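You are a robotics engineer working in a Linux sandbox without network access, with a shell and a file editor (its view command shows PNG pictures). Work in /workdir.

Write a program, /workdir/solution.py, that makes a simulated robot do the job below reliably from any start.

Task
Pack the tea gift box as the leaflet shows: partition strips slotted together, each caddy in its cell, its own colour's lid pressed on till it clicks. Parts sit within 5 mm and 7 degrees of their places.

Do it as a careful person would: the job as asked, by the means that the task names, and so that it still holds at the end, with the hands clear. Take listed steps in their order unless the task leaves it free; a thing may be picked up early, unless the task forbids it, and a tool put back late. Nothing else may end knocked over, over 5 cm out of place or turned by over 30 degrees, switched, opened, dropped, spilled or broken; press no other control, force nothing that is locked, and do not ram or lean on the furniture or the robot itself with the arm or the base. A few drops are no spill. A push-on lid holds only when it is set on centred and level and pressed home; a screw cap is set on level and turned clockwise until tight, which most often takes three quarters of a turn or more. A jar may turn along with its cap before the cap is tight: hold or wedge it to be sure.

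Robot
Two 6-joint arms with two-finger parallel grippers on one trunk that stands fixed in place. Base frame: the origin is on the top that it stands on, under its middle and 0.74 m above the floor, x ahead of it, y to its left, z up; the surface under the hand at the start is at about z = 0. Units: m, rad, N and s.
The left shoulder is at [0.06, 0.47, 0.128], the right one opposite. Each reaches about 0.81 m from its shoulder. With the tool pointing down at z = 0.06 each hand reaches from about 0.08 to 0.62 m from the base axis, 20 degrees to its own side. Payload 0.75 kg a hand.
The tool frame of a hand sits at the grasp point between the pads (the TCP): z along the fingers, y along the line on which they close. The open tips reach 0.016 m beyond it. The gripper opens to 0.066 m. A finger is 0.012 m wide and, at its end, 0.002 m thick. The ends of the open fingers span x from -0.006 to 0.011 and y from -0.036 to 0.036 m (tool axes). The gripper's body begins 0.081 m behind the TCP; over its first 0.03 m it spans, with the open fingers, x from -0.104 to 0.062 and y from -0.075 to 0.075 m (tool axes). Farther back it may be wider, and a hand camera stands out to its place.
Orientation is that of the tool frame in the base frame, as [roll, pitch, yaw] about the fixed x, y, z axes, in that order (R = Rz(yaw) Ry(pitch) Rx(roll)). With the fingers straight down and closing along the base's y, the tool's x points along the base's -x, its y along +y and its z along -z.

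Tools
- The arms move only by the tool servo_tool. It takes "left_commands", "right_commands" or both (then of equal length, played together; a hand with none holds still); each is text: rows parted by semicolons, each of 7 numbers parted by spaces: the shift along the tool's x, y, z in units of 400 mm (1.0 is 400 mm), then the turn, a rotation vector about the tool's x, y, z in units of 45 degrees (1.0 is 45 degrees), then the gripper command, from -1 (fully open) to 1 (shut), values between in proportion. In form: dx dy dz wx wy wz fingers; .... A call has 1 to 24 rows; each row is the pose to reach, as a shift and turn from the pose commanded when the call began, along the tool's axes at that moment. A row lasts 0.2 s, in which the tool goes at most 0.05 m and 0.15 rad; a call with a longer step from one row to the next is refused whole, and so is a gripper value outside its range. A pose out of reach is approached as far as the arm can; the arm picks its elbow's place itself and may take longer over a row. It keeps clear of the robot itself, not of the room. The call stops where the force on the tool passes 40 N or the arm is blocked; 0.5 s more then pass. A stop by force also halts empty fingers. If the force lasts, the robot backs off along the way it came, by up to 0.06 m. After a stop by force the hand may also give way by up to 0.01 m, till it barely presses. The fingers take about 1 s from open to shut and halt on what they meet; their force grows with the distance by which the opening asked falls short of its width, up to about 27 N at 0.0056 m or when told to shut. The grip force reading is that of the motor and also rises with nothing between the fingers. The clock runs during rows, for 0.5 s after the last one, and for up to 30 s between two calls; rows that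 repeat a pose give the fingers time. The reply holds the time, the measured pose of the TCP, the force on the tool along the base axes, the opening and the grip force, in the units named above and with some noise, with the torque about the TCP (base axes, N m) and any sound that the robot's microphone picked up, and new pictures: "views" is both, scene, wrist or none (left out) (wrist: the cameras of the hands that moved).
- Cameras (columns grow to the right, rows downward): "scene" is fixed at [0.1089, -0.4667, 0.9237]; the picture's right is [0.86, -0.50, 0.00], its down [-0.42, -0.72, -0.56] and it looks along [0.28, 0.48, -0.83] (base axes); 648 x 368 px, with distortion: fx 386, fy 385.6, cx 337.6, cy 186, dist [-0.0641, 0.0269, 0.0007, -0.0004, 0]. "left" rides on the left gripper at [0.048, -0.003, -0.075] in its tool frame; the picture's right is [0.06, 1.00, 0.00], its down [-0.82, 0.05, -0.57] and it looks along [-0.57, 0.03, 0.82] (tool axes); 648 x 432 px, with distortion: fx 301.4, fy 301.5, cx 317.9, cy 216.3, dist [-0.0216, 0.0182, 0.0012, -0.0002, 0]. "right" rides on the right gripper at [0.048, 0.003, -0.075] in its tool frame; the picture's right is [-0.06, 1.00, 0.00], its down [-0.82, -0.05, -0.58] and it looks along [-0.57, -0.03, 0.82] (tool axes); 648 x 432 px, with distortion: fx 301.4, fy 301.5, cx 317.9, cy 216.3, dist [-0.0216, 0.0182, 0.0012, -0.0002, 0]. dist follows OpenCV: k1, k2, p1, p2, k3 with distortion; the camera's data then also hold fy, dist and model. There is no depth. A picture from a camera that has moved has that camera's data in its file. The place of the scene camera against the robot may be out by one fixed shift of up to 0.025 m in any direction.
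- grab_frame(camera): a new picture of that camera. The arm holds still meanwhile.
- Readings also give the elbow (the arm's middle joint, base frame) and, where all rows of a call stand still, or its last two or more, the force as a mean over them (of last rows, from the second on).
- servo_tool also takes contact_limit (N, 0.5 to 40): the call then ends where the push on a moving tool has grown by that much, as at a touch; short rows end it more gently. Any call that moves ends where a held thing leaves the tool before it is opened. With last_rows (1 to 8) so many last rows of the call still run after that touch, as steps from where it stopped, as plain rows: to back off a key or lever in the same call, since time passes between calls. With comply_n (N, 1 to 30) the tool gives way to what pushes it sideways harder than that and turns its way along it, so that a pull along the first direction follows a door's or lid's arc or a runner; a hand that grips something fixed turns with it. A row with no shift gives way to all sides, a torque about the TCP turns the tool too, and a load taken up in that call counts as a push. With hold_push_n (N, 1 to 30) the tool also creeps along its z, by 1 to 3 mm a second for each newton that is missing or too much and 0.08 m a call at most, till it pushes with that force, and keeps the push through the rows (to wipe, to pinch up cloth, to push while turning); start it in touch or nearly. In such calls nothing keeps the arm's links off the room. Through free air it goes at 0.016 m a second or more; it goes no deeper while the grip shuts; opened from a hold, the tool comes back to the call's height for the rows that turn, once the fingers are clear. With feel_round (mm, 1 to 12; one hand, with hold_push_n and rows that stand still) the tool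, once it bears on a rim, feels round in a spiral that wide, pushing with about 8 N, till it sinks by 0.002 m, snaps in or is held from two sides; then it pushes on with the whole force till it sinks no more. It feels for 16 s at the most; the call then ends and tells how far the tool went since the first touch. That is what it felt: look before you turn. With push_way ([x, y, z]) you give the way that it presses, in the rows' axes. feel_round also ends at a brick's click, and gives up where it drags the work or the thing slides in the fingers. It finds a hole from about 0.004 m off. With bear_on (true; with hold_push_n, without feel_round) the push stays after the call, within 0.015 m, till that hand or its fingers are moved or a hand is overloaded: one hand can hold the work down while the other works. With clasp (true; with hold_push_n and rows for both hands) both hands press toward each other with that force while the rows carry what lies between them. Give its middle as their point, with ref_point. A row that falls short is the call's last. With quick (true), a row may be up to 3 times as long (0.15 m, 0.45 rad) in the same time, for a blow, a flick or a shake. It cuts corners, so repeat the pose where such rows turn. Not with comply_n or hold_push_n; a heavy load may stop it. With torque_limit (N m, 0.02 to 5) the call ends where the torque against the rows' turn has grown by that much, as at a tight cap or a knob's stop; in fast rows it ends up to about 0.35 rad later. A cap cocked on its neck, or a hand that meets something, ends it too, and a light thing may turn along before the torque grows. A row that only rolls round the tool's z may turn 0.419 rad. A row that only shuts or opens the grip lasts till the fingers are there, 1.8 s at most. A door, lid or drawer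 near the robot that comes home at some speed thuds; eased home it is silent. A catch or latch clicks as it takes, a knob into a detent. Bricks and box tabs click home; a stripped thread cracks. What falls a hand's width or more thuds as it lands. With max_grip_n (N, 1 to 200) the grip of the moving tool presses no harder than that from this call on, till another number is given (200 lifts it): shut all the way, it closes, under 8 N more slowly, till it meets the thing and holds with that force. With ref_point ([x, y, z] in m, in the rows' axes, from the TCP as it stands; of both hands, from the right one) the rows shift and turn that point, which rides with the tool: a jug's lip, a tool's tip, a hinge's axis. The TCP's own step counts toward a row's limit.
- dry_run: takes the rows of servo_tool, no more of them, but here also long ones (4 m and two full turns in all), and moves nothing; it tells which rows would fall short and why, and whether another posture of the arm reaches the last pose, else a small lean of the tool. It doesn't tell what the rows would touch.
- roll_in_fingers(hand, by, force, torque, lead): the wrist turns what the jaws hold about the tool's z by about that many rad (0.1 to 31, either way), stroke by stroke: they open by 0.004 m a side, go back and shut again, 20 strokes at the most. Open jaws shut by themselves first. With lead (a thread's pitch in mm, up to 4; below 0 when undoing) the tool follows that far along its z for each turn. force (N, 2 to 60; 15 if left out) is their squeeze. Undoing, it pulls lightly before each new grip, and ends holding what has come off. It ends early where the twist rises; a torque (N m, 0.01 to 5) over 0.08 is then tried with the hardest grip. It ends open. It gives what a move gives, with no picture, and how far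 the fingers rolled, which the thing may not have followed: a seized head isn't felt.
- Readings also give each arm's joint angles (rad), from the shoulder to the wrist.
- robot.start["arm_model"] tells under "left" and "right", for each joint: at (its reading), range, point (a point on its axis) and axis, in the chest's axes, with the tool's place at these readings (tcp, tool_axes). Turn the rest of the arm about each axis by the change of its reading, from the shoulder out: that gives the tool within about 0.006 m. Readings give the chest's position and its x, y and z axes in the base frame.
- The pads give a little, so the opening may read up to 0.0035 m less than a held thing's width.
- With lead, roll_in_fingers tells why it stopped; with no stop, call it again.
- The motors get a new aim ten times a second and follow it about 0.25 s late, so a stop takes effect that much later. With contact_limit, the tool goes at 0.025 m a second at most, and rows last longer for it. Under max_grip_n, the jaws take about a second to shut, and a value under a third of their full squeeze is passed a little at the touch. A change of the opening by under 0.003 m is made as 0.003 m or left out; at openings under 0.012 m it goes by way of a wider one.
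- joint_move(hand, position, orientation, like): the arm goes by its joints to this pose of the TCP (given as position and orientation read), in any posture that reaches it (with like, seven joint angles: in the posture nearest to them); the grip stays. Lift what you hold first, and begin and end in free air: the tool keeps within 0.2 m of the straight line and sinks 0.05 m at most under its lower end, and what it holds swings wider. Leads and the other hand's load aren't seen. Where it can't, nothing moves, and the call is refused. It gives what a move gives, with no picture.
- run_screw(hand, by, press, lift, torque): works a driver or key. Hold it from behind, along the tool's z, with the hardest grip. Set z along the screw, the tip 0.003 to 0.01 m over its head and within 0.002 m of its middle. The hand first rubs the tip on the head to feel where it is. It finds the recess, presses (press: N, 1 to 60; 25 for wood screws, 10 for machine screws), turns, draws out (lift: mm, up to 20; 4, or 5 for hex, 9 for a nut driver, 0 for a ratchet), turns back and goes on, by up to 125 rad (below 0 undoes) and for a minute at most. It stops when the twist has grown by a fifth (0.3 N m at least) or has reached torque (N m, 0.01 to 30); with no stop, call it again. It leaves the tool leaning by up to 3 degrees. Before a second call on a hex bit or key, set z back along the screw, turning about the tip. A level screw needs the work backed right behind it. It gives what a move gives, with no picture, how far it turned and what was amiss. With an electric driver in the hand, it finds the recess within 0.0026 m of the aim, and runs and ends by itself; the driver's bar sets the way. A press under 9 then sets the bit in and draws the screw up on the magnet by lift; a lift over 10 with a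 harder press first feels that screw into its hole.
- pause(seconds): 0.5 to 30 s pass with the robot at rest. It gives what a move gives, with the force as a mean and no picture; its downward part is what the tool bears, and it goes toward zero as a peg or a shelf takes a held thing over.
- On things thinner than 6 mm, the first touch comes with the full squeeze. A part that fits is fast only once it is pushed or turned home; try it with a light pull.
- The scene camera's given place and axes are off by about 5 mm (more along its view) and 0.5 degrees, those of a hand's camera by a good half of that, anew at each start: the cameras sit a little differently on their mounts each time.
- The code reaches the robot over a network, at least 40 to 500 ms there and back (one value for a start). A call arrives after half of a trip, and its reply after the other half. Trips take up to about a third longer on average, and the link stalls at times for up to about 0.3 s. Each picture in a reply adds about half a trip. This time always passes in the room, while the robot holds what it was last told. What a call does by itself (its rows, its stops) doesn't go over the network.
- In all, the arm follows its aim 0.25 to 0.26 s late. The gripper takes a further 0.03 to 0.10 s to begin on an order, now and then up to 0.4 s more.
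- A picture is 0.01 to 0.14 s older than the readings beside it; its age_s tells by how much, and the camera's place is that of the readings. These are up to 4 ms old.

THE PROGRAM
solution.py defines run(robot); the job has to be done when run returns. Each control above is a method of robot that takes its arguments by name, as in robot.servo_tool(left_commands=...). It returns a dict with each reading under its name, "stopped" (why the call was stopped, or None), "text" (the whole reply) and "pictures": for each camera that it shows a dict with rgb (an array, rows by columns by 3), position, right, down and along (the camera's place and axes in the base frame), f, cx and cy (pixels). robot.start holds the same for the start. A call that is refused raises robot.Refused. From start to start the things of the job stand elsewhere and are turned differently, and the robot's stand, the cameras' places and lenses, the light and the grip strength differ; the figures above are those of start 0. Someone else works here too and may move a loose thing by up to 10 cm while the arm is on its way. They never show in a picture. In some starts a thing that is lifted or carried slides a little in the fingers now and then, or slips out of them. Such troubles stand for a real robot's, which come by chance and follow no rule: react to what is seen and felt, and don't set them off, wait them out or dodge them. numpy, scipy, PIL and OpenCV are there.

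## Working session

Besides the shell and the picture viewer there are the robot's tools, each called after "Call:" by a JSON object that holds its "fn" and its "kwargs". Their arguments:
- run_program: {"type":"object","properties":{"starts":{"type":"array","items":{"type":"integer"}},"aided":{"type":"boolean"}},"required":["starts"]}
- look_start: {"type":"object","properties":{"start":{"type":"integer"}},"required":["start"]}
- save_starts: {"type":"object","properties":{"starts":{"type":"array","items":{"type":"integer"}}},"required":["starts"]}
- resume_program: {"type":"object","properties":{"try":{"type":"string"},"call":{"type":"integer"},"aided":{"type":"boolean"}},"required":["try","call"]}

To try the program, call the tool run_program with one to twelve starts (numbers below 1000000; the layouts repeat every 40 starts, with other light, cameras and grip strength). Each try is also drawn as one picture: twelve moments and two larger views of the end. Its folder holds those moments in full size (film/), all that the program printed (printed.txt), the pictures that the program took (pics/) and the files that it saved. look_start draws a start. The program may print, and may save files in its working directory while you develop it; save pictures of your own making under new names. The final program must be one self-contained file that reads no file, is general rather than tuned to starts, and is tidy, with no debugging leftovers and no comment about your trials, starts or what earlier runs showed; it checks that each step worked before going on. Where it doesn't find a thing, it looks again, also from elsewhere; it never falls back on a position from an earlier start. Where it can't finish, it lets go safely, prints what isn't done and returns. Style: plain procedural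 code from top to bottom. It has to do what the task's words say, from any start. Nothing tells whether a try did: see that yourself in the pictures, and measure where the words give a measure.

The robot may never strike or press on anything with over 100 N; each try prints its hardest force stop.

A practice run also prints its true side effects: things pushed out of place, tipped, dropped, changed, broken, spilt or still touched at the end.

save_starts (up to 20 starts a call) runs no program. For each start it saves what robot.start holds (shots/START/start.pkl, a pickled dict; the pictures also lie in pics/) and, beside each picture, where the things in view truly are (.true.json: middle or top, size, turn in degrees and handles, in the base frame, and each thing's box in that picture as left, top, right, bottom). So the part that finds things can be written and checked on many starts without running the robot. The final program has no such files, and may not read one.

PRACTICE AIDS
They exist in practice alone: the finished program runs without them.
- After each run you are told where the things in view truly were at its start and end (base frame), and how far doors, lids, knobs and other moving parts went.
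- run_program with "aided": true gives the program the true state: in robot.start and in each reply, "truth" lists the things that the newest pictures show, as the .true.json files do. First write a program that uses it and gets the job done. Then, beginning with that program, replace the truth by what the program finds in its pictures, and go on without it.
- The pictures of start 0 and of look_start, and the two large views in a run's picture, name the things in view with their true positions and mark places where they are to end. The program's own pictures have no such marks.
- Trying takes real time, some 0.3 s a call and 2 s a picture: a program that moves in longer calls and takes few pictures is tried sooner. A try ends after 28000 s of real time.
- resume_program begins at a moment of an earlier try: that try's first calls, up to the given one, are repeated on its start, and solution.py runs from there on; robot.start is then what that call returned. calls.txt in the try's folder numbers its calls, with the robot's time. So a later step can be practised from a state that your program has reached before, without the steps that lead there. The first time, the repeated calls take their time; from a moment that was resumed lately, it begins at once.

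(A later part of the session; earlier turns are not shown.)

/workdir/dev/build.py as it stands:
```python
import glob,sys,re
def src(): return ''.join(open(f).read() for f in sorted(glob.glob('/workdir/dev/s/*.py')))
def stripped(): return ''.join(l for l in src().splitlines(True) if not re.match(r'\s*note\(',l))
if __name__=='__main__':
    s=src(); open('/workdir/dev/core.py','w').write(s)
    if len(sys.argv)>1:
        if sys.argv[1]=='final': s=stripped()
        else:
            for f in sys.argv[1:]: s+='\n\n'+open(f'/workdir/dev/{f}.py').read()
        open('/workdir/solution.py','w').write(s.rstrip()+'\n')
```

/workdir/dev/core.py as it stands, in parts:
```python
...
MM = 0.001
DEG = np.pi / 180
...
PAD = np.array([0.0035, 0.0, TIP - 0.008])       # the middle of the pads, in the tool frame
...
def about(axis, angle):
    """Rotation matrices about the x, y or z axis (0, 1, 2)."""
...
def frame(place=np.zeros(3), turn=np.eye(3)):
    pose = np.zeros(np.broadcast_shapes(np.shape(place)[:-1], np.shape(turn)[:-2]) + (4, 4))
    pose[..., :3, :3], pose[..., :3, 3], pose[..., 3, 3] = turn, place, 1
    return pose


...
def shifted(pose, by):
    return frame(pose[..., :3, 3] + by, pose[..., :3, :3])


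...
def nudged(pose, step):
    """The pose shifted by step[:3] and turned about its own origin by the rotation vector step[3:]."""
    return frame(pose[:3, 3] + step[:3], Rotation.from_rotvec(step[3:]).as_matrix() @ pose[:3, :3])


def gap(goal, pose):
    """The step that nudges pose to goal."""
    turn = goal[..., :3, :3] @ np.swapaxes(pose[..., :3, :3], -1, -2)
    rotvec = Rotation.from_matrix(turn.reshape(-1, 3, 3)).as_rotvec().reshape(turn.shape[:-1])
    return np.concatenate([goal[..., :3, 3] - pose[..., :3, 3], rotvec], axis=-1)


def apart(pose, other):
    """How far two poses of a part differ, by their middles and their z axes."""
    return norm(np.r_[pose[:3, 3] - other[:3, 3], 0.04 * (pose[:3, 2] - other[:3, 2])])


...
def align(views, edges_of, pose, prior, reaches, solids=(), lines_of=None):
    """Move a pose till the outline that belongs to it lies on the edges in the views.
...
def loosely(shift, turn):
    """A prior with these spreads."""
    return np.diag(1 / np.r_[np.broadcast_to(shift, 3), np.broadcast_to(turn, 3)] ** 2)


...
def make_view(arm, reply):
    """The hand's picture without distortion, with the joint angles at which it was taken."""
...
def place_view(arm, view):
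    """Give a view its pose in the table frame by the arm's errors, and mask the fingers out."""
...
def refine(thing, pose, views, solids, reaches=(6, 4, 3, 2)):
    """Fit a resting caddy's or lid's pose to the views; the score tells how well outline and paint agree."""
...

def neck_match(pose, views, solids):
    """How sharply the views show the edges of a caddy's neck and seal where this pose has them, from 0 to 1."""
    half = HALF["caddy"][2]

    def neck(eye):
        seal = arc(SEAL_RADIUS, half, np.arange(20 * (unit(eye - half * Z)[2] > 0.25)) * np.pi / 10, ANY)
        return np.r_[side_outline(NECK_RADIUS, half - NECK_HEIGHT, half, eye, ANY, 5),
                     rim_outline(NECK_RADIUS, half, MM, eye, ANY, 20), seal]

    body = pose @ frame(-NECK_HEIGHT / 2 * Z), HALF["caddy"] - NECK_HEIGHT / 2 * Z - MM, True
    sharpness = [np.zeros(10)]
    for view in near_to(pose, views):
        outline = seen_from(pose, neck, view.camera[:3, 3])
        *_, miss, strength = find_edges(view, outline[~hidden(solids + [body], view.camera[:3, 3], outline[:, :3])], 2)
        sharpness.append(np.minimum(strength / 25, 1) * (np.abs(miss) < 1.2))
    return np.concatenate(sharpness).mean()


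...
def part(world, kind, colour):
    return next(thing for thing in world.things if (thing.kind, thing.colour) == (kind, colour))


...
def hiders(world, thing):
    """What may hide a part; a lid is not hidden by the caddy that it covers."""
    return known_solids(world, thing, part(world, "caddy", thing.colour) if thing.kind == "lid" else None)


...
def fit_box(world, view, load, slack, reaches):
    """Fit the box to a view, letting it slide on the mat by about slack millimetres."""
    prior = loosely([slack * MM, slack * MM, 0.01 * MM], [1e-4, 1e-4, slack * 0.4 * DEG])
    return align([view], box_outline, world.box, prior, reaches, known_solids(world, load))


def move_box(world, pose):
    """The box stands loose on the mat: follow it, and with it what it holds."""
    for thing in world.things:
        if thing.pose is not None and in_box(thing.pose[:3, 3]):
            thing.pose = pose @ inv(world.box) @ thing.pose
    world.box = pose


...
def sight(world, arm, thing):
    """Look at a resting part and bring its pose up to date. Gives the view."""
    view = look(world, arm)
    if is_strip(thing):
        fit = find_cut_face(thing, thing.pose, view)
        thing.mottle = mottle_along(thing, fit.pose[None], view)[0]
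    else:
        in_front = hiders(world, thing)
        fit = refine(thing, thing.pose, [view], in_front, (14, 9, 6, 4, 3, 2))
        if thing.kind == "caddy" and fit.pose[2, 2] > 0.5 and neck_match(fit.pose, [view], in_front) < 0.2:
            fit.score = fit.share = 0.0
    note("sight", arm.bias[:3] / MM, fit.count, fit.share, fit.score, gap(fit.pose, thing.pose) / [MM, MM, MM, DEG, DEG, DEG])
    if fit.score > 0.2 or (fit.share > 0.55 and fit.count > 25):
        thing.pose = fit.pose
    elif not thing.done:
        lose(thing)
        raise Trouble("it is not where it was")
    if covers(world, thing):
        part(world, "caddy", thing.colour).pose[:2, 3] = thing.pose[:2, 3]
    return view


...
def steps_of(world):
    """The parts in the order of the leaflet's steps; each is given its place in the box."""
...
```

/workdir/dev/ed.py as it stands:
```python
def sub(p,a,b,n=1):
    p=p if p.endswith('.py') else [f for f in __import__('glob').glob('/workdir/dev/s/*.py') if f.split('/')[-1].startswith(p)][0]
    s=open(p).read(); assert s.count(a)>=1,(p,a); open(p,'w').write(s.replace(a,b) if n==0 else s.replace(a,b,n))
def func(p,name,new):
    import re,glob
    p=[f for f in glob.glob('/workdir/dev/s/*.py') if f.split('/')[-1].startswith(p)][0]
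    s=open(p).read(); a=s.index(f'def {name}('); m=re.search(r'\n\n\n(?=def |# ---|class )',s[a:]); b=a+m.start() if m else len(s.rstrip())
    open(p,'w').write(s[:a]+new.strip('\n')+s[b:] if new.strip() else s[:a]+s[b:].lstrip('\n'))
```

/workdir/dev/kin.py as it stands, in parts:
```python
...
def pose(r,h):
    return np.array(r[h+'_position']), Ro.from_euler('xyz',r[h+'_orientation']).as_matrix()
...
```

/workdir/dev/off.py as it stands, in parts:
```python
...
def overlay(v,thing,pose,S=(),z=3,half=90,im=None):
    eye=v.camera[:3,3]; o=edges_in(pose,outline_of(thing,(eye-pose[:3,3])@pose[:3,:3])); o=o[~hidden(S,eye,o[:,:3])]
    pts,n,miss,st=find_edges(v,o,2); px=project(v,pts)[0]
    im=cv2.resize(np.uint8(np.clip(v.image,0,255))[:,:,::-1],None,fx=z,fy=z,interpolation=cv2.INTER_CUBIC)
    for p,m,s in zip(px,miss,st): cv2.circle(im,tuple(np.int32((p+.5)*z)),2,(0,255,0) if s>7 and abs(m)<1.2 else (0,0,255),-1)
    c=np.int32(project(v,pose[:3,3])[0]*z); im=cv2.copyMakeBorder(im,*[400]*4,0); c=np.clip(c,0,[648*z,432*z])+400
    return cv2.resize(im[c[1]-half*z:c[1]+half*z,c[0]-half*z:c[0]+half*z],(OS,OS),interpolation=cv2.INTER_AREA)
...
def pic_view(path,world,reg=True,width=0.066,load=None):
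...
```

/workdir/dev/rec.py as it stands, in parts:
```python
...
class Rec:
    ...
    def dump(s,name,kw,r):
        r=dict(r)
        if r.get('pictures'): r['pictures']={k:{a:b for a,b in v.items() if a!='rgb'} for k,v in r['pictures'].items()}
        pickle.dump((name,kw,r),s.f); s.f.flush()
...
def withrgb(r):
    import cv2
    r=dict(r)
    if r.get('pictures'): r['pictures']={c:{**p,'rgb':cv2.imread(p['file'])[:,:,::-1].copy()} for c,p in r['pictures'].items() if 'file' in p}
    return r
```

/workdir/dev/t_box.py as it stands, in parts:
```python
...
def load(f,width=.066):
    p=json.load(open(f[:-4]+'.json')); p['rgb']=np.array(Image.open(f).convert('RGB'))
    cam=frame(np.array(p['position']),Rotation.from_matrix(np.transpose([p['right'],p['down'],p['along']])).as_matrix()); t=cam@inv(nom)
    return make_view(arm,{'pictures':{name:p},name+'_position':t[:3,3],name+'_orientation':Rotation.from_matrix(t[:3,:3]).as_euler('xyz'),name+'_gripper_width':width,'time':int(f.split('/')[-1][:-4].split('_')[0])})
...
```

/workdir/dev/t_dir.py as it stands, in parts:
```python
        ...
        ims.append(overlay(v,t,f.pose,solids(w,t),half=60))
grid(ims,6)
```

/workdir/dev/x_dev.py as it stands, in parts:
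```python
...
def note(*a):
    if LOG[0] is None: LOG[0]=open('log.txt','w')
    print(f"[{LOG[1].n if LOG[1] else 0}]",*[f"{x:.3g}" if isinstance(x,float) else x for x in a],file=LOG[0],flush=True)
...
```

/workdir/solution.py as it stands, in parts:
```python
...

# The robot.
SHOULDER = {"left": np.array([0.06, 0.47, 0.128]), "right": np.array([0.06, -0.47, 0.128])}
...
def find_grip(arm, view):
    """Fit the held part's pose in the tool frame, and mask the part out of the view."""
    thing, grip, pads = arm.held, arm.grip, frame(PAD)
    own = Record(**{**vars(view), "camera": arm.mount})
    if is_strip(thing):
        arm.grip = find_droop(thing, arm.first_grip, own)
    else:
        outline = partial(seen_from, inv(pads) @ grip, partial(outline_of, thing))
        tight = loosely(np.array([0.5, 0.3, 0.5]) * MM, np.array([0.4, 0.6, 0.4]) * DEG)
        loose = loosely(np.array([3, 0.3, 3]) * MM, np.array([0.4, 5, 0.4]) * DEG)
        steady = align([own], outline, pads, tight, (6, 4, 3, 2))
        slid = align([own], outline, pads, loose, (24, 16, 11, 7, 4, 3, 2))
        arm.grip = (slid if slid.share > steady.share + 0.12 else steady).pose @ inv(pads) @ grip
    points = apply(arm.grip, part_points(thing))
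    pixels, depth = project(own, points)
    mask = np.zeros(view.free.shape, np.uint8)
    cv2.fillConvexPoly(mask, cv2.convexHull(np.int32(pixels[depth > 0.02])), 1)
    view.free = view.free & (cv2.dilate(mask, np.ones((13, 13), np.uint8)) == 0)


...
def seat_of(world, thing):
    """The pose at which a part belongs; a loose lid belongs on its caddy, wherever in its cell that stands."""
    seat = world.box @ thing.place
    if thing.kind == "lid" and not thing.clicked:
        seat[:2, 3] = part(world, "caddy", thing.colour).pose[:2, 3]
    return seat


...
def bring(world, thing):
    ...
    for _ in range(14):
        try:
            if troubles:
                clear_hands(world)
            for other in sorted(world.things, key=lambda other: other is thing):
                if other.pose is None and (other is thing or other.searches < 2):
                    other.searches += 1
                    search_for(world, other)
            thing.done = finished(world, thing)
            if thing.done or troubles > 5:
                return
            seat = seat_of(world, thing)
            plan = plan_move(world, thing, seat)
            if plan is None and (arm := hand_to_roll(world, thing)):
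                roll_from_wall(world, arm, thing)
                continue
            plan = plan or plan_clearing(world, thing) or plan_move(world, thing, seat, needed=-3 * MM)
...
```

```bash
cd /workdir/dev; cat > t_ds2.py <<'EOF'
from off import *
import collections,time
D=pickle.load(open('/workdir/tmp/lids.pkl','rb'))
def unpack(v):
    return Record(**{**vars(v),'image':np.float32(v.image),'free':np.unpackbits(v.free)[:432*648].reshape(432,648)>0})
def multi(lid,pose,v,S,r=4*MM,n=6):
    fits=[refine(lid,pose,[v],S,(14,9,6,4,3,2))]+[refine(lid,shifted(pose,s),[v],S) for s in np.r_[np.zeros((1,3)),about(2,np.arange(n)*2*np.pi/n)@X*r]]
    return max(fits,key=lambda f:f.share*f.count/(f.count+15))
rng=np.random.default_rng(0); R=collections.defaultdict(list); refs=[]
for run,s,tag,k,v,lid,S in D:
    v=unpack(v); ref=multi(lid,lid.pose,v,S); ref=max(ref,multi(lid,ref.pose,v,S,2*MM),key=lambda f:f.share); refs.append(ref.pose)
    a=rng.uniform(0,6.3); d=rng.uniform(0,6)*MM; p=shifted(ref.pose,d*np.array([np.cos(a),np.sin(a),0]))
    old=refine(lid,p,[v],S,(14,9,6,4,3,2)); t=time.time(); new=multi(lid,p,v,S); t=time.time()-t
    R[tag,lid.colour].append((ref.share,ref.score,norm((old.pose-ref.pose)[:2,3])/MM,norm((new.pose-ref.pose)[:2,3])/MM,t))
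pickle.dump(refs,open('/workdir/tmp/refs.pkl','wb'))
for k in sorted(R):
    a=np.array(R[k]); print(k,len(a),'share',np.percentile(a[:,0],[0,10,50]),'score',np.percentile(a[:,1],[0,10,50]),'old>1.5',(a[:,2]>1.5).sum(),'new>1.5',(a[:,3]>1.5).sum(),round(a[:,4].mean(),2))
EOF
time python t_ds2.py
```

```text
('far', 'black') 41 share [0.71 0.82 0.91] score [0.56 0.65 0.72] old>1.5 1 new>1.5 0 0.09
('far', 'blue') 42 share [0.91 0.95 0.96] score [0.72 0.75 0.76] old>1.5 0 new>1.5 0 0.09
('far', 'green') 42 share [0.79 0.82 0.93] score [0.62 0.65 0.73] old>1.5 0 new>1.5 0 0.1
('far', 'orange') 40 share [0.93 0.96 0.98] score [0.42 0.76 0.77] old>1.5 0 new>1.5 0 0.09
('far', 'purple') 42 share [0.73 0.88 0.95] score [0.58 0.69 0.75] old>1.5 0 new>1.5 0 0.09
('far', 'red') 40 share [0.95 0.96 0.98] score [0.75 0.76 0.77] old>1.5 0 new>1.5 0 0.09
('far', 'white') 40 share [0.64 0.87 0.99] score [0.51 0.69 0.78] old>1.5 10 new>1.5 0 0.09
('far', 'yellow') 42 share [0.77 0.93 0.97] score [0.61 0.72 0.76] old>1.5 3 new>1.5 0 0.09
('near', 'black') 41 share [0.73 0.84 0.91] score [0.49 0.62 0.72] old>1.5 0 new>1.5 0 0.09
('near', 'blue') 42 share [0.73 0.96 0.98] score [0.58 0.76 0.77] old>1.5 0 new>1.5 0 0.09
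('near', 'green') 42 share [0.91 0.96 0.97] score [0.72 0.76 0.77] old>1.5 0 new>1.5 0 0.09
('near', 'orange') 40 share [0.59 0.98 1.  ] score [0.32 0.76 0.79] old>1.5 0 new>1.5 0 0.1
('near', 'purple') 42 share [0.71 0.93 0.98] score [0.56 0.73 0.77] old>1.5 0 new>1.5 0 0.09
('near', 'red') 40 share [0.93 0.96 1.  ] score [0.73 0.76 0.79] old>1.5 0 new>1.5 0 0.1
('near', 'white') 40 share [0.84 0.87 1.  ] score [0.66 0.69 0.79] old>1.5 4 new>1.5 0 0.09
('near', 'yellow') 42 share [0.7  0.95 1.  ] score [0.55 0.66 0.77] old>1.5 1 new>1.5 0 0.1
('on', 'black') 41 share [0.66 0.75 0.88] score [0.45 0.51 0.6 ] old>1.5 0 new>1.5 0 0.08
('on', 'blue') 42 share [0.94 0.97 1.  ] score [0.35 0.66 0.68] old>1.5 0 new>1.5 0 0.08
('on', 'green') 42 share [0.97 1.   1.  ] score [0.66 0.68 0.68] old>1.5 0 new>1.5 0 0.09
('on', 'orange') 40 share [1. 1. 1.] score [0.68 0.68 0.68] old>1.5 0 new>1.5 0 0.08
('on', 'purple') 42 share [0.84 0.92 1.  ] score [0.57 0.62 0.68] old>1.5 0 new>1.5 0 0.09
('on', 'red') 40 share [0.97 1.   1.  ] score [0.66 0.68 0.68] old>1.5 0 new>1.5 0 0.08
('on', 'white') 40 share [0.91 1.   1.  ] score [0.62 0.68 0.68] old>1.5 0 new>1.5 0 0.08
('on', 'yellow') 42 share [0.94 1.   1.  ] score [0.64 0.68 0.68] old>1.5 0 new>1.5 0 0.08
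real	4m46.222s
user	4m41.404s
sys	0m0.521s
```

```bash
cd /workdir/dev; python - <<'EOF'
from ed import *
sub('60','def neck_match(','''def pinpoint(thing, view, solids):
    """The best fit of a caddy or lid near its pose; a single fit may settle on a shadow or on the wrong rim."""
    shifts = np.r_[np.zeros((1, 3)), about(2, np.arange(6) * 60 * DEG) @ X * 4 * MM]
    fits = [refine(thing, shifted(thing.pose, shift), [view], solids) for shift in shifts]
    return max([refine(thing, thing.pose, [view], solids, (14, 9, 6, 4, 3, 2))] + fits, key=lambda fit: fit.score)


def neck_match(''')
sub('80','fit = refine(thing, thing.pose, [view], in_front, (14, 9, 6, 4, 3, 2))','fit = pinpoint(thing, view, in_front)')
EOF
python build.py; sed -n 630,650p ../runs/037_start4032/calls.txt | cut -c1-150; ls ../runs/037_start4032/pics | grep png | awk -F_ '$1>=670' | tr '\n' ' '
cat > t_w5.py <<'EOF'
from off import *
w,n=pickle.load(open('/workdir/runs/038_start4006/w16.pkl','rb'))
P='/workdir/runs/037_start4006/pics/'
lid=part(w,'lid','white'); lid.pose=frame(np.array([-311.69,-150.02,8.13])*MM); ims=[]
for n in ['626_right','627_right']:
    v=pic_view(P+n+'.png',w)[1]; fit=pinpoint(lid,v,hiders(w,lid)); print(n,fit.count,round(fit.share,2),round(fit.score,2),fit.pose[:3,3]/MM); lid.pose=fit.pose; ims.append(overlay(v,lid,fit.pose,half=95))
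cv2.imwrite('/workdir/tmp/a.png',np.hstack(ims))
EOF
python t_w5.py
```

```text
630 1073.0 s servo_tool
631 1075.5 s servo_tool
632 1077.8 s servo_tool
633 1078.9 s servo_tool
634 1080.2 s servo_tool
635 1081.2 s servo_tool
636 1082.7 s servo_tool
637 1084.0 s servo_tool
638 1085.9 s servo_tool
639 1087.5 s servo_tool
640 1089.1 s servo_tool
641 1091.4 s servo_tool
642 1095.3 s servo_tool
643 1097.4 s servo_tool
644 1100.5 s servo_tool
645 1104.2 s servo_tool
646 1107.4 s servo_tool
647 1112.9 s servo_tool
648 1118.4 s servo_tool
649 1121.2 s servo_tool
650 1125.3 s servo_tool
678_right.png 679_right.png 680_right.png 681_right.png 691_right.png 698_right.png 699_right.png 700_right.png 701_right.png 702_right.png 703_right.png 704_right.png 705_right.png 706_right.png 707_right.png 708_right.png 709_right.png 710_right.png 711_right.png 714_left.png 715_left.png 716_left.png 717_left.png 719_right.png 720_right.png 729_right.png 737_right.png 745_right.png 755_right.png 771_right.png 781_right.png 626_right 56 0.68 0.54 [-310.   -149.96    8.24]
627_right 56 0.64 0.51 [-311.42 -149.09    8.  ]
```

View /workdir/tmp/a.png

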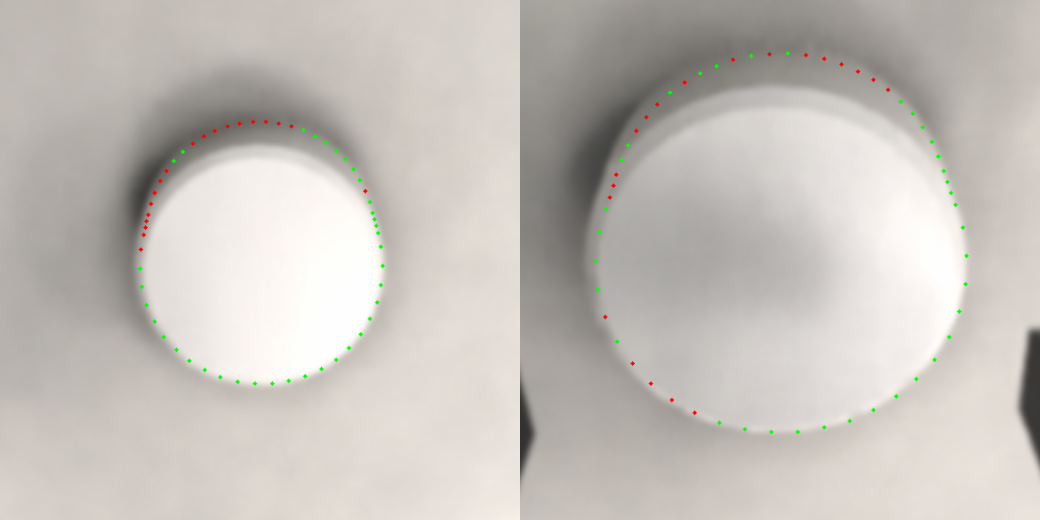

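View /workdir/runs/037_start4032/pics/698_right.png

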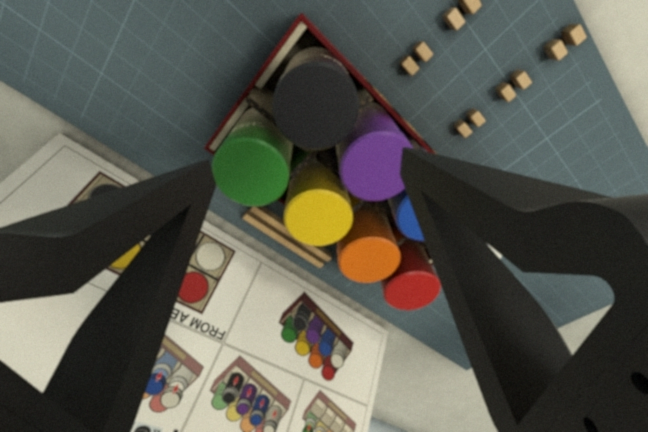

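```bash
cd /workdir/dev; cat > t_w6.py <<'EOF'
from off import *
w,n=pickle.load(open('/workdir/runs/038_start4032/w19.pkl','rb'))
P='/workdir/runs/037_start4032/pics/'
lid=part(w,'lid','black'); cad=part(w,'caddy','black'); lid.pose=None
a,v=pic_view(P+'698_right.png',w); b=fit_box(w,v,None,1,(5,3,2)); move_box(w,b.pose)
lid.pose=w.box@lid.place; lid.pose[:2,3]+=np.array([0.8,-1.1])*MM; ims=[]
for f in (refine(lid,lid.pose,[v],hiders(w,lid),(14,9,6,4,3,2)),pinpoint(lid,v,hiders(w,lid))):
    print(f.count,round(f.share,2),round(f.score,2),(inv(w.box)@f.pose-lid.place)[:3,3]/MM,f.pose[:3,2]); ims.append(overlay(v,lid,f.pose,half=80))
prior=loosely([0.01,0.01,0.003],[0.1,0.1,0.2])
for s in ([0,0,0],[-2,4,0],[-2,4,2],[0,3,0]):
    f=align([v],partial(outline_of,lid),shifted(lid.pose,np.array(s)*MM),prior,(6,4,3,2),hiders(w,lid)); print(f.count,round(f.share,2),(inv(w.box)@f.pose-lid.place)[:3,3]/MM,f.pose[:3,2])
cv2.imwrite('/workdir/tmp/a.png',np.hstack(ims))
EOF
python t_w6.py
```

```text
32 0.28 0.19 [-1.84 -2.43 -0.  ] [ 0. -0.  1.]
32 0.5 0.34 [-2.02  2.71  0.14] [-0. -0.  1.]
32 0.25 [ 0.57 -2.34 -0.01] [ 0.   -0.02  1.  ]
32 0.72 [-2.76  1.89  2.67] [-0.01  0.    1.  ]
32 0.69 [-2.82  1.89  3.46] [-0.01 -0.    1.  ]
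32 0.72 [-2.76  1.91  2.75] [-0.01  0.    1.  ]
```

View /workdir/tmp/a.png

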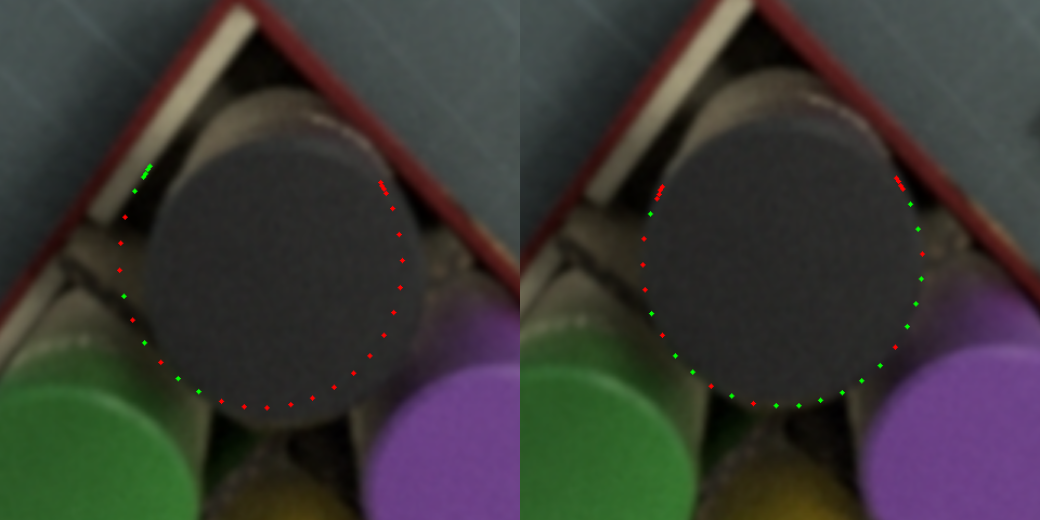

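```bash
cd /workdir/dev; cat > t_fin.py <<'EOF'
from off import *
import os
A=[];C=[]
for d in sorted(glob.glob('/workdir/runs/02[678]_start*')+glob.glob('/workdir/runs/03[18]_start*')):
    if not os.path.exists(d+'/w20.pkl'): continue
    for s in (4,5,6,7,8,9,10,11,12,13,14,15,16,17,18,19):
        if not os.path.exists(f'{d}/w{s+1:02d}.pkl'): continue
        w,_=pickle.load(open(f'{d}/w{s+1:02d}.pkl','rb')); t=steps_of(w)[s]
        if t.pose is None: continue
        (A if t.kind=='lid' else C).append((apart(w.box@t.place,t.pose)/MM,norm((w.box@t.place-t.pose)[:2,3])/MM,(t.pose-w.box@t.place)[2,3]/MM))
for a in (A,C):
    a=np.array(a); print(len(a)); print(np.percentile(a,[0,1,50,90,97,99,100],axis=0).T)
EOF
python t_fin.py
cat > t_gr.py <<'EOF'
from off import *
import re,os,collections
rng=np.random.default_rng(0); R=collections.defaultdict(list)
pads=frame(PAD)
tight = loosely(np.array([0.5, 0.3, 0.5]) * MM, np.array([0.4, 0.6, 0.4]) * DEG)
loose = loosely(np.array([3, 0.3, 3]) * MM, np.array([0.4, 5, 0.4]) * DEG)
def fit(own,thing,grip,multi):
    outline = partial(seen_from, inv(pads) @ grip, partial(outline_of, thing))
    steady = align([own], outline, pads, tight, (6, 4, 3, 2))
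    fits=[align([own], outline, pads, loose, (24, 16, 11, 7, 4, 3, 2))]
    if multi: fits+=[align([own], outline, shifted(pads,s*3*MM), loose, (11, 7, 4, 3, 2)) for s in (X,-X,Z,-Z,0*Z)]
    slid=max(fits,key=lambda f:f.share)
    f=(slid if slid.share > steady.share + 0.12 else steady)
    return f.pose @ inv(pads) @ grip,f.share
for d in sorted(glob.glob('/workdir/runs/02[78]_start*')+glob.glob('/workdir/runs/03[18]_start*')):
    if not os.path.exists(d+'/w04.pkl'): continue
    w,_=pickle.load(open(d+'/w04.pkl','rb')); L=rec.load(d); G=None
    for l in open(d+'/log.txt'):
        m=re.match(r'\[(\d+)\] (\w+) ?(.*)',l)
        if not m: continue
        if m[2]=='GRIP':
            p=m[3].split(' ',3); G=None if 'strip' in m[3] else (p[0],part(w,p[1],p[2]),np.array(eval(p[3])).reshape(4,4))
        elif m[2]=='grip' and G:
            name,thing,grip=G; G=None; thing=Record(kind=thing.kind,colour=thing.colour,pose=None)
            try:
                r=rec.withrgb(L[int(m[1])][2]); arm=[a for a in w.arms if a.name==name][0]; v=make_view(arm,r); place_view(arm,v)
            except Exception as e: continue
            own=Record(**{**vars(v),'camera':arm.mount})
            ref,share=fit(own,thing,grip,True); old,_=fit(own,thing,grip,False)
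            step=np.r_[rng.uniform(-3,3)*MM,0,rng.uniform(-3,3)*MM,0,rng.normal()*4*DEG,0]; p=nudged(pads,step)@inv(pads)@ref
            R[thing.kind,thing.colour].append((share,apart(old,ref)/MM,apart(ref,grip)/MM,apart(fit(own,thing,p,False)[0],ref)/MM,apart(fit(own,thing,p,True)[0],ref)/MM))
for k in sorted(R):
    a=np.array(R[k]); print(k,len(a),'share',np.percentile(a[:,0],[0,10,50]),'differs',(a[:,1]>1).sum(),'slid',(a[:,2]>2).sum(),'old>2',(a[:,3]>2).sum(),'new>2',(a[:,4]>2).sum())
EOF
time python t_gr.py
```

```text
344
[[ 0.22  0.31  1.84  3.12  3.92  4.24  4.34]
 [ 0.17  0.2   1.73  3.11  3.91  4.24  4.34]
 [-0.98 -0.92  0.09  0.33  0.43  0.52  0.66]]
344
[[ 0.23  0.26  1.18  2.09  2.51  3.14  3.69]
 [ 0.06  0.2   1.17  2.08  2.51  3.14  3.68]
 [-0.88 -0.39 -0.09  0.08  0.19  0.24  0.31]]
('caddy', 'black') 68 share [0.51 0.72 0.81] differs 3 slid 4 old>2 14 new>2 9
('caddy', 'blue') 45 share [0.67 0.76 0.87] differs 0 slid 1 old>2 2 new>2 1
('caddy', 'green') 58 share [0.4  0.58 0.81] differs 0 slid 3 old>2 2 new>2 0
('caddy', 'orange') 32 share [0.77 0.84 0.87] differs 1 slid 2 old>2 0 new>2 0
('caddy', 'purple') 64 share [0.47 0.7  0.83] differs 1 slid 2 old>2 0 new>2 0
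('caddy', 'red') 36 share [0.84 0.86 0.9 ] differs 0 slid 1 old>2 1 new>2 0
('caddy', 'white') 40 share [0.68 0.84 0.98] differs 0 slid 0 old>2 4 new>2 2
('caddy', 'yellow') 50 share [0.76 0.79 0.9 ] differs 0 slid 2 old>2 1 new>2 1
('lid', 'black') 33 share [0.56 0.76 0.86] differs 0 slid 0 old>2 9 new>2 7
('lid', 'blue') 33 share [0.55 0.77 0.93] differs 0 slid 1 old>2 3 new>2 3
('lid', 'green') 33 share [0.43 0.59 0.74] differs 0 slid 0 old>2 9 new>2 9
('lid', 'orange') 33 share [0.47 0.75 0.85] differs 0 slid 1 old>2 1 new>2 1
('lid', 'purple') 32 share [0.6  0.69 0.77] differs 0 slid 0 old>2 6 new>2 6
('lid', 'red') 34 share [0.74 0.79 0.93] differs 0 slid 1 old>2 2 new>2 1
('lid', 'white') 33 share [0.91 0.95 0.98] differs 1 slid 4 old>2 3 new>2 1
('lid', 'yellow') 33 share [0.54 0.6  0.81] differs 0 slid 0 old>2 4 new>2 4
real	1m54.609s
user	1m52.456s
sys	0m1.791s
```

```bash
cd /workdir/dev; python - <<'EOF'
s=open('t_gr.py').read()
s=s.replace("            step=np.r_[","""            if apart(old,ref)>MM or (thing.kind=='lid' and thing.colour=='white' and apart(ref,grip)>2*MM):
                print(d[-14:],m[1],thing.kind,thing.colour,round(share,2),round(_,2),gap(old,grip)/[MM,MM,MM,DEG,DEG,DEG],gap(ref,grip)/[MM,MM,MM,DEG,DEG,DEG])
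                ims+=[overlay(own,thing,p,half=130) for p in (old,ref)]
            continue
            step=np.r_[""").replace("rng=np","import off; off.OS=300; ims=[]; rng=np")+"\ngrid(ims,6)\n"
open('t_gr2.py','w').write(s)
EOF
python t_gr2.py
```

```text
ns/027_start29 556 lid white 1.0 0.34 [-1.05 -0.06 -2.73  0.03 -3.33 -0.01] [ 7.31  0.06 -2.41  0.01  0.34 -0.  ]
ns/027_start30 576 lid white 0.98 0.98 [ 5.   -0.15 -1.5   0.03  0.88 -0.  ] [ 5.   -0.15 -1.5   0.03  0.88 -0.  ]
ns/027_start32 522 caddy black 0.52 0.37 [-0.39  0.13 -0.06 -0.09  0.15  0.11] [-1.49 -0.05  0.59 -0.02 -0.56  0.02]
ns/027_start35 172 caddy orange 0.79 0.7 [-1.3  -0.57 -0.3   0.75 -1.77 -0.23] [-2.   -0.41  0.56  1.06 -0.11 -0.37]
ns/027_start36 572 lid white 1.0 1.0 [-1.99 -0.14  0.44  0.04  0.19 -0.02] [-1.99 -0.14  0.44  0.04  0.19 -0.02]
/028_start1006 553 lid white 0.98 0.98 [ 5.41 -0.08 -1.83  0.01  0.45 -0.  ] [ 5.41 -0.08 -1.83  0.01  0.45 -0.  ]
/028_start1023 473 caddy black 0.51 0.38 [-0.57  0.15 -0.09  0.16 -0.09 -0.  ] [-1.47  0.22  2.98 -0.07  0.55 -0.  ]
ns/028_start27 421 caddy purple 0.92 0.77 [ 1.19 -0.    2.46  0.32 -0.44 -0.05] [ 0.8  -0.    5.31  0.36  0.14 -0.07]
/031_start2013 560 caddy black 0.79 0.56 [-0.14  0.04  0.51  0.29 -0.55  0.  ] [-0.39  0.02  2.36  0.29 -0.12  0.  ]
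```

View /workdir/tmp/a.png

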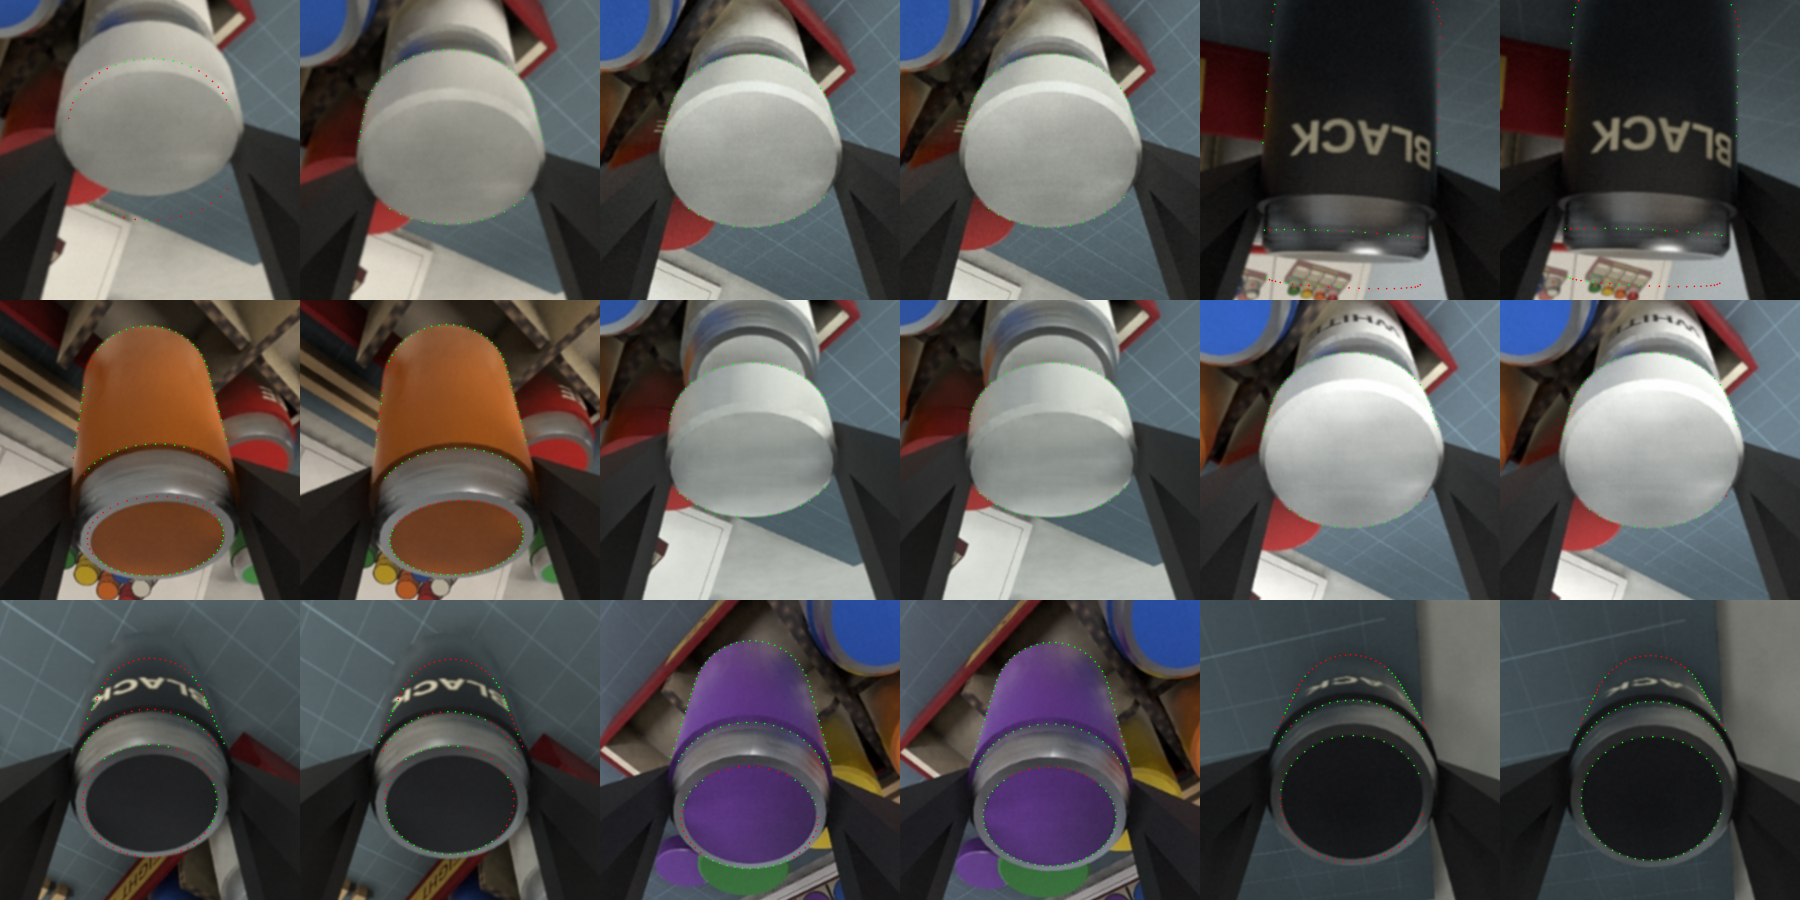

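```bash
cd /workdir/dev; python - <<'EOF'
from ed import *
sub('80','''        slid = align([own], outline, pads, loose, (24, 16, 11, 7, 4, 3, 2))
''','''        fits = [align([own], outline, shifted(pads, 3 * MM * way), loose, (11, 7, 4, 3, 2)) for way in (X, -X, Z, -Z)]
        fits += [align([own], outline, pads, loose, (*wider, 11, 7, 4, 3, 2)) for wider in ((), (24, 16))]
        slid = max(fits, key=lambda fit: fit.share)
''')
func('80','finished','''
def finished(world, thing, tolerance=WELL_PLACED):
    """Whether a part sits in its place, and a lid has clicked."""
    return apart(seat_of(world, thing), thing.pose) < tolerance and (thing.clicked or thing.kind != "lid")
''')
sub('80','thing.done = finished(world, thing)','thing.done = finished(world, thing, WELL_PLACED if troubles < 3 else TOLERANCE)')
sub('10','''# The robot.''','''# A part that is not well placed is set again, a few times at the most.
WELL_PLACED, TOLERANCE = 4 * MM, 5 * MM

# The robot.''')
EOF
cat > x_tight.py <<'EOF'
_fin=finished
def finished(world,thing,tolerance=WELL_PLACED):
    if thing.kind=='lid' and thing.clicked:
        note('FIN',gap(thing.pose,seat_of(world,thing))[:3]/MM)
        if tolerance==WELL_PLACED: tolerance=1.8*MM
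    return _fin(world,thing,tolerance)
EOF
cat cfg.json; python build.py x_dev x_tight; python -c "import ast;ast.parse(open('/workdir/solution.py').read())"
```

```text
{}
```

Call:
{"fn": "run_program", "kwargs": {"starts": [4006,4032]}}

```text
start 4006: the program ran to its end; ended at 1264 s after 770 calls; force stops 0; side effects: none; picture: runs/042_start4006/film.png
truly, at the start (base frame, m): long partition strip middle [0.497, -0.05, 0.031], turned -90.0 degrees; short partition strip middle [0.234, -0.05, 0.031], turned -90.0 degrees; short partition strip middle [0.272, -0.05, 0.031], turned -90.0 degrees; short partition strip middle [0.31, -0.05, 0.031], turned -90.0 degrees; tea caddy middle [0.479, 0.273, 0.043], turned -124.0 degrees; tea caddy middle [0.231, 0.11, 0.043], turned 19.0 degrees; tea caddy middle [0.329, 0.303, 0.043], turned 167.0 degrees; tea caddy middle [0.455, 0.134, 0.043], turned -4.0 degrees; tea caddy middle [0.452, 0.196, 0.043], turned -90.0 degrees; tea caddy middle [0.379, 0.104, 0.043], turned 164.0 degrees; tea caddy middle [0.223, 0.232, 0.043], turned -26.0 degrees; tea caddy middle [0.252, 0.318, 0.043], turned -24.0 degrees; red caddy lid middle [0.372, -0.22, 0.016], turned -90.0 degrees; yellow caddy lid middle [0.209, -0.393, 0.014], turned -123.0 degrees; green caddy lid middle [0.522, -0.316, 0.016], turned -22.0 degrees; white caddy lid middle [0.129, -0.275, 0.008], turned 98.0 degrees
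truly, at the end (base frame, m): long partition strip middle [0.398, -0.051, 0.035], turned -90.0 degrees; short partition strip middle [0.398, -0.105, 0.035], turned 180.0 degrees; short partition strip middle [0.398, 0.002, 0.035], turned -1.0 degrees; short partition strip middle [0.398, -0.051, 0.035], turned -179.0 degrees; tea caddy middle [0.425, -0.025, 0.047], turned -11.0 degrees; tea caddy middle [0.427, -0.078, 0.047], turned -89.0 degrees; tea caddy middle [0.425, -0.131, 0.047], turned 57.0 degrees; tea caddy middle [0.372, 0.03, 0.047], turned -45.0 degrees; tea caddy middle [0.373, -0.025, 0.047], turned 148.0 degrees; tea caddy middle [0.372, -0.077, 0.047], turned -56.0 degrees; tea caddy middle [0.372, -0.134, 0.047], turned 111.0 degrees; red caddy lid middle [0.424, 0.027, 0.078], turned -165.0 degrees; orange caddy lid middle [0.425, -0.025, 0.078], turned -117.0 degrees; yellow caddy lid middle [0.427, -0.078, 0.078], turned -154.0 degrees; green caddy lid middle [0.425, -0.131, 0.078], turned 128.0 degrees; white caddy lid middle [0.372, 0.03, 0.078], turned 37.0 degrees
red lid: it does not sit right
yellow lid: it does not sit right
yellow lid: it does not sit right
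black lid: it does not sit right

start 4032: the program ran to its end; ended at 457 s after 251 calls; force stops 0; side effects: none; picture: runs/042_start4032/film.png
truly, at the start (base frame, m): long partition strip middle [0.497, -0.05, 0.031], turned -90.0 degrees; short partition strip middle [0.234, -0.05, 0.031], turned -90.0 degrees; short partition strip middle [0.272, -0.05, 0.031], turned -90.0 degrees; short partition strip middle [0.31, -0.05, 0.031], turned -90.0 degrees; tea caddy middle [0.458, 0.295, 0.043], turned 103.0 degrees; tea caddy middle [0.277, 0.085, 0.043], turned 161.0 degrees; tea caddy middle [0.375, 0.321, 0.043], turned 122.0 degrees; tea caddy middle [0.478, 0.126, 0.043], turned -14.0 degrees; tea caddy middle [0.486, 0.208, 0.043], turned -56.0 degrees; tea caddy middle [0.372, 0.12, 0.043], turned -78.0 degrees; tea caddy middle [0.228, 0.208, 0.043], turned 57.0 degrees; tea caddy middle [0.173, 0.298, 0.023], turned 92.0 degrees; red caddy lid middle [0.372, -0.22, 0.016], turned -90.0 degrees; orange caddy lid middle [0.248, -0.295, 0.016], turned 49.0 degrees; yellow caddy lid middle [0.224, -0.386, 0.016], turned 14.0 degrees; white caddy lid middle [0.255, -0.198, 0.016], turned 104.0 degrees
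truly, at the end (base frame, m): long partition strip middle [0.399, -0.047, 0.035], turned -90.0 degrees; short partition strip middle [0.234, -0.05, 0.031], turned -90.0 degrees; short partition strip middle [0.27, -0.05, 0.031], turned -90.0 degrees; short partition strip middle [0.292, -0.044, 0.029], turned -90.0 degrees; tea caddy middle [0.458, 0.295, 0.043], turned 103.0 degrees; tea caddy middle [0.277, 0.085, 0.043], turned 161.0 degrees; tea caddy middle [0.375, 0.321, 0.043], turned 122.0 degrees; tea caddy middle [0.486, 0.208, 0.043], turned -56.0 degrees; tea caddy middle [0.372, 0.12, 0.043], turned -78.0 degrees; tea caddy middle [0.228, 0.208, 0.043], turned 57.0 degrees; tea caddy middle [0.173, 0.298, 0.023], turned 92.0 degrees; red caddy lid middle [0.372, -0.22, 0.016], turned -90.0 degrees; orange caddy lid middle [0.248, -0.295, 0.016], turned 49.0 degrees; yellow caddy lid middle [0.224, -0.386, 0.016], turned 14.0 degrees; green caddy lid middle [0.507, -0.348, 0.016], turned -126.0 degrees; white caddy lid middle [0.255, -0.198, 0.016], turned 104.0 degrees
card short strip: it does not go in
card short strip: it does not go in
card short strip: the fingers missed it
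card short strip: the fingers missed it
card short strip: it is not where it was
card short strip: the fingers missed it
```

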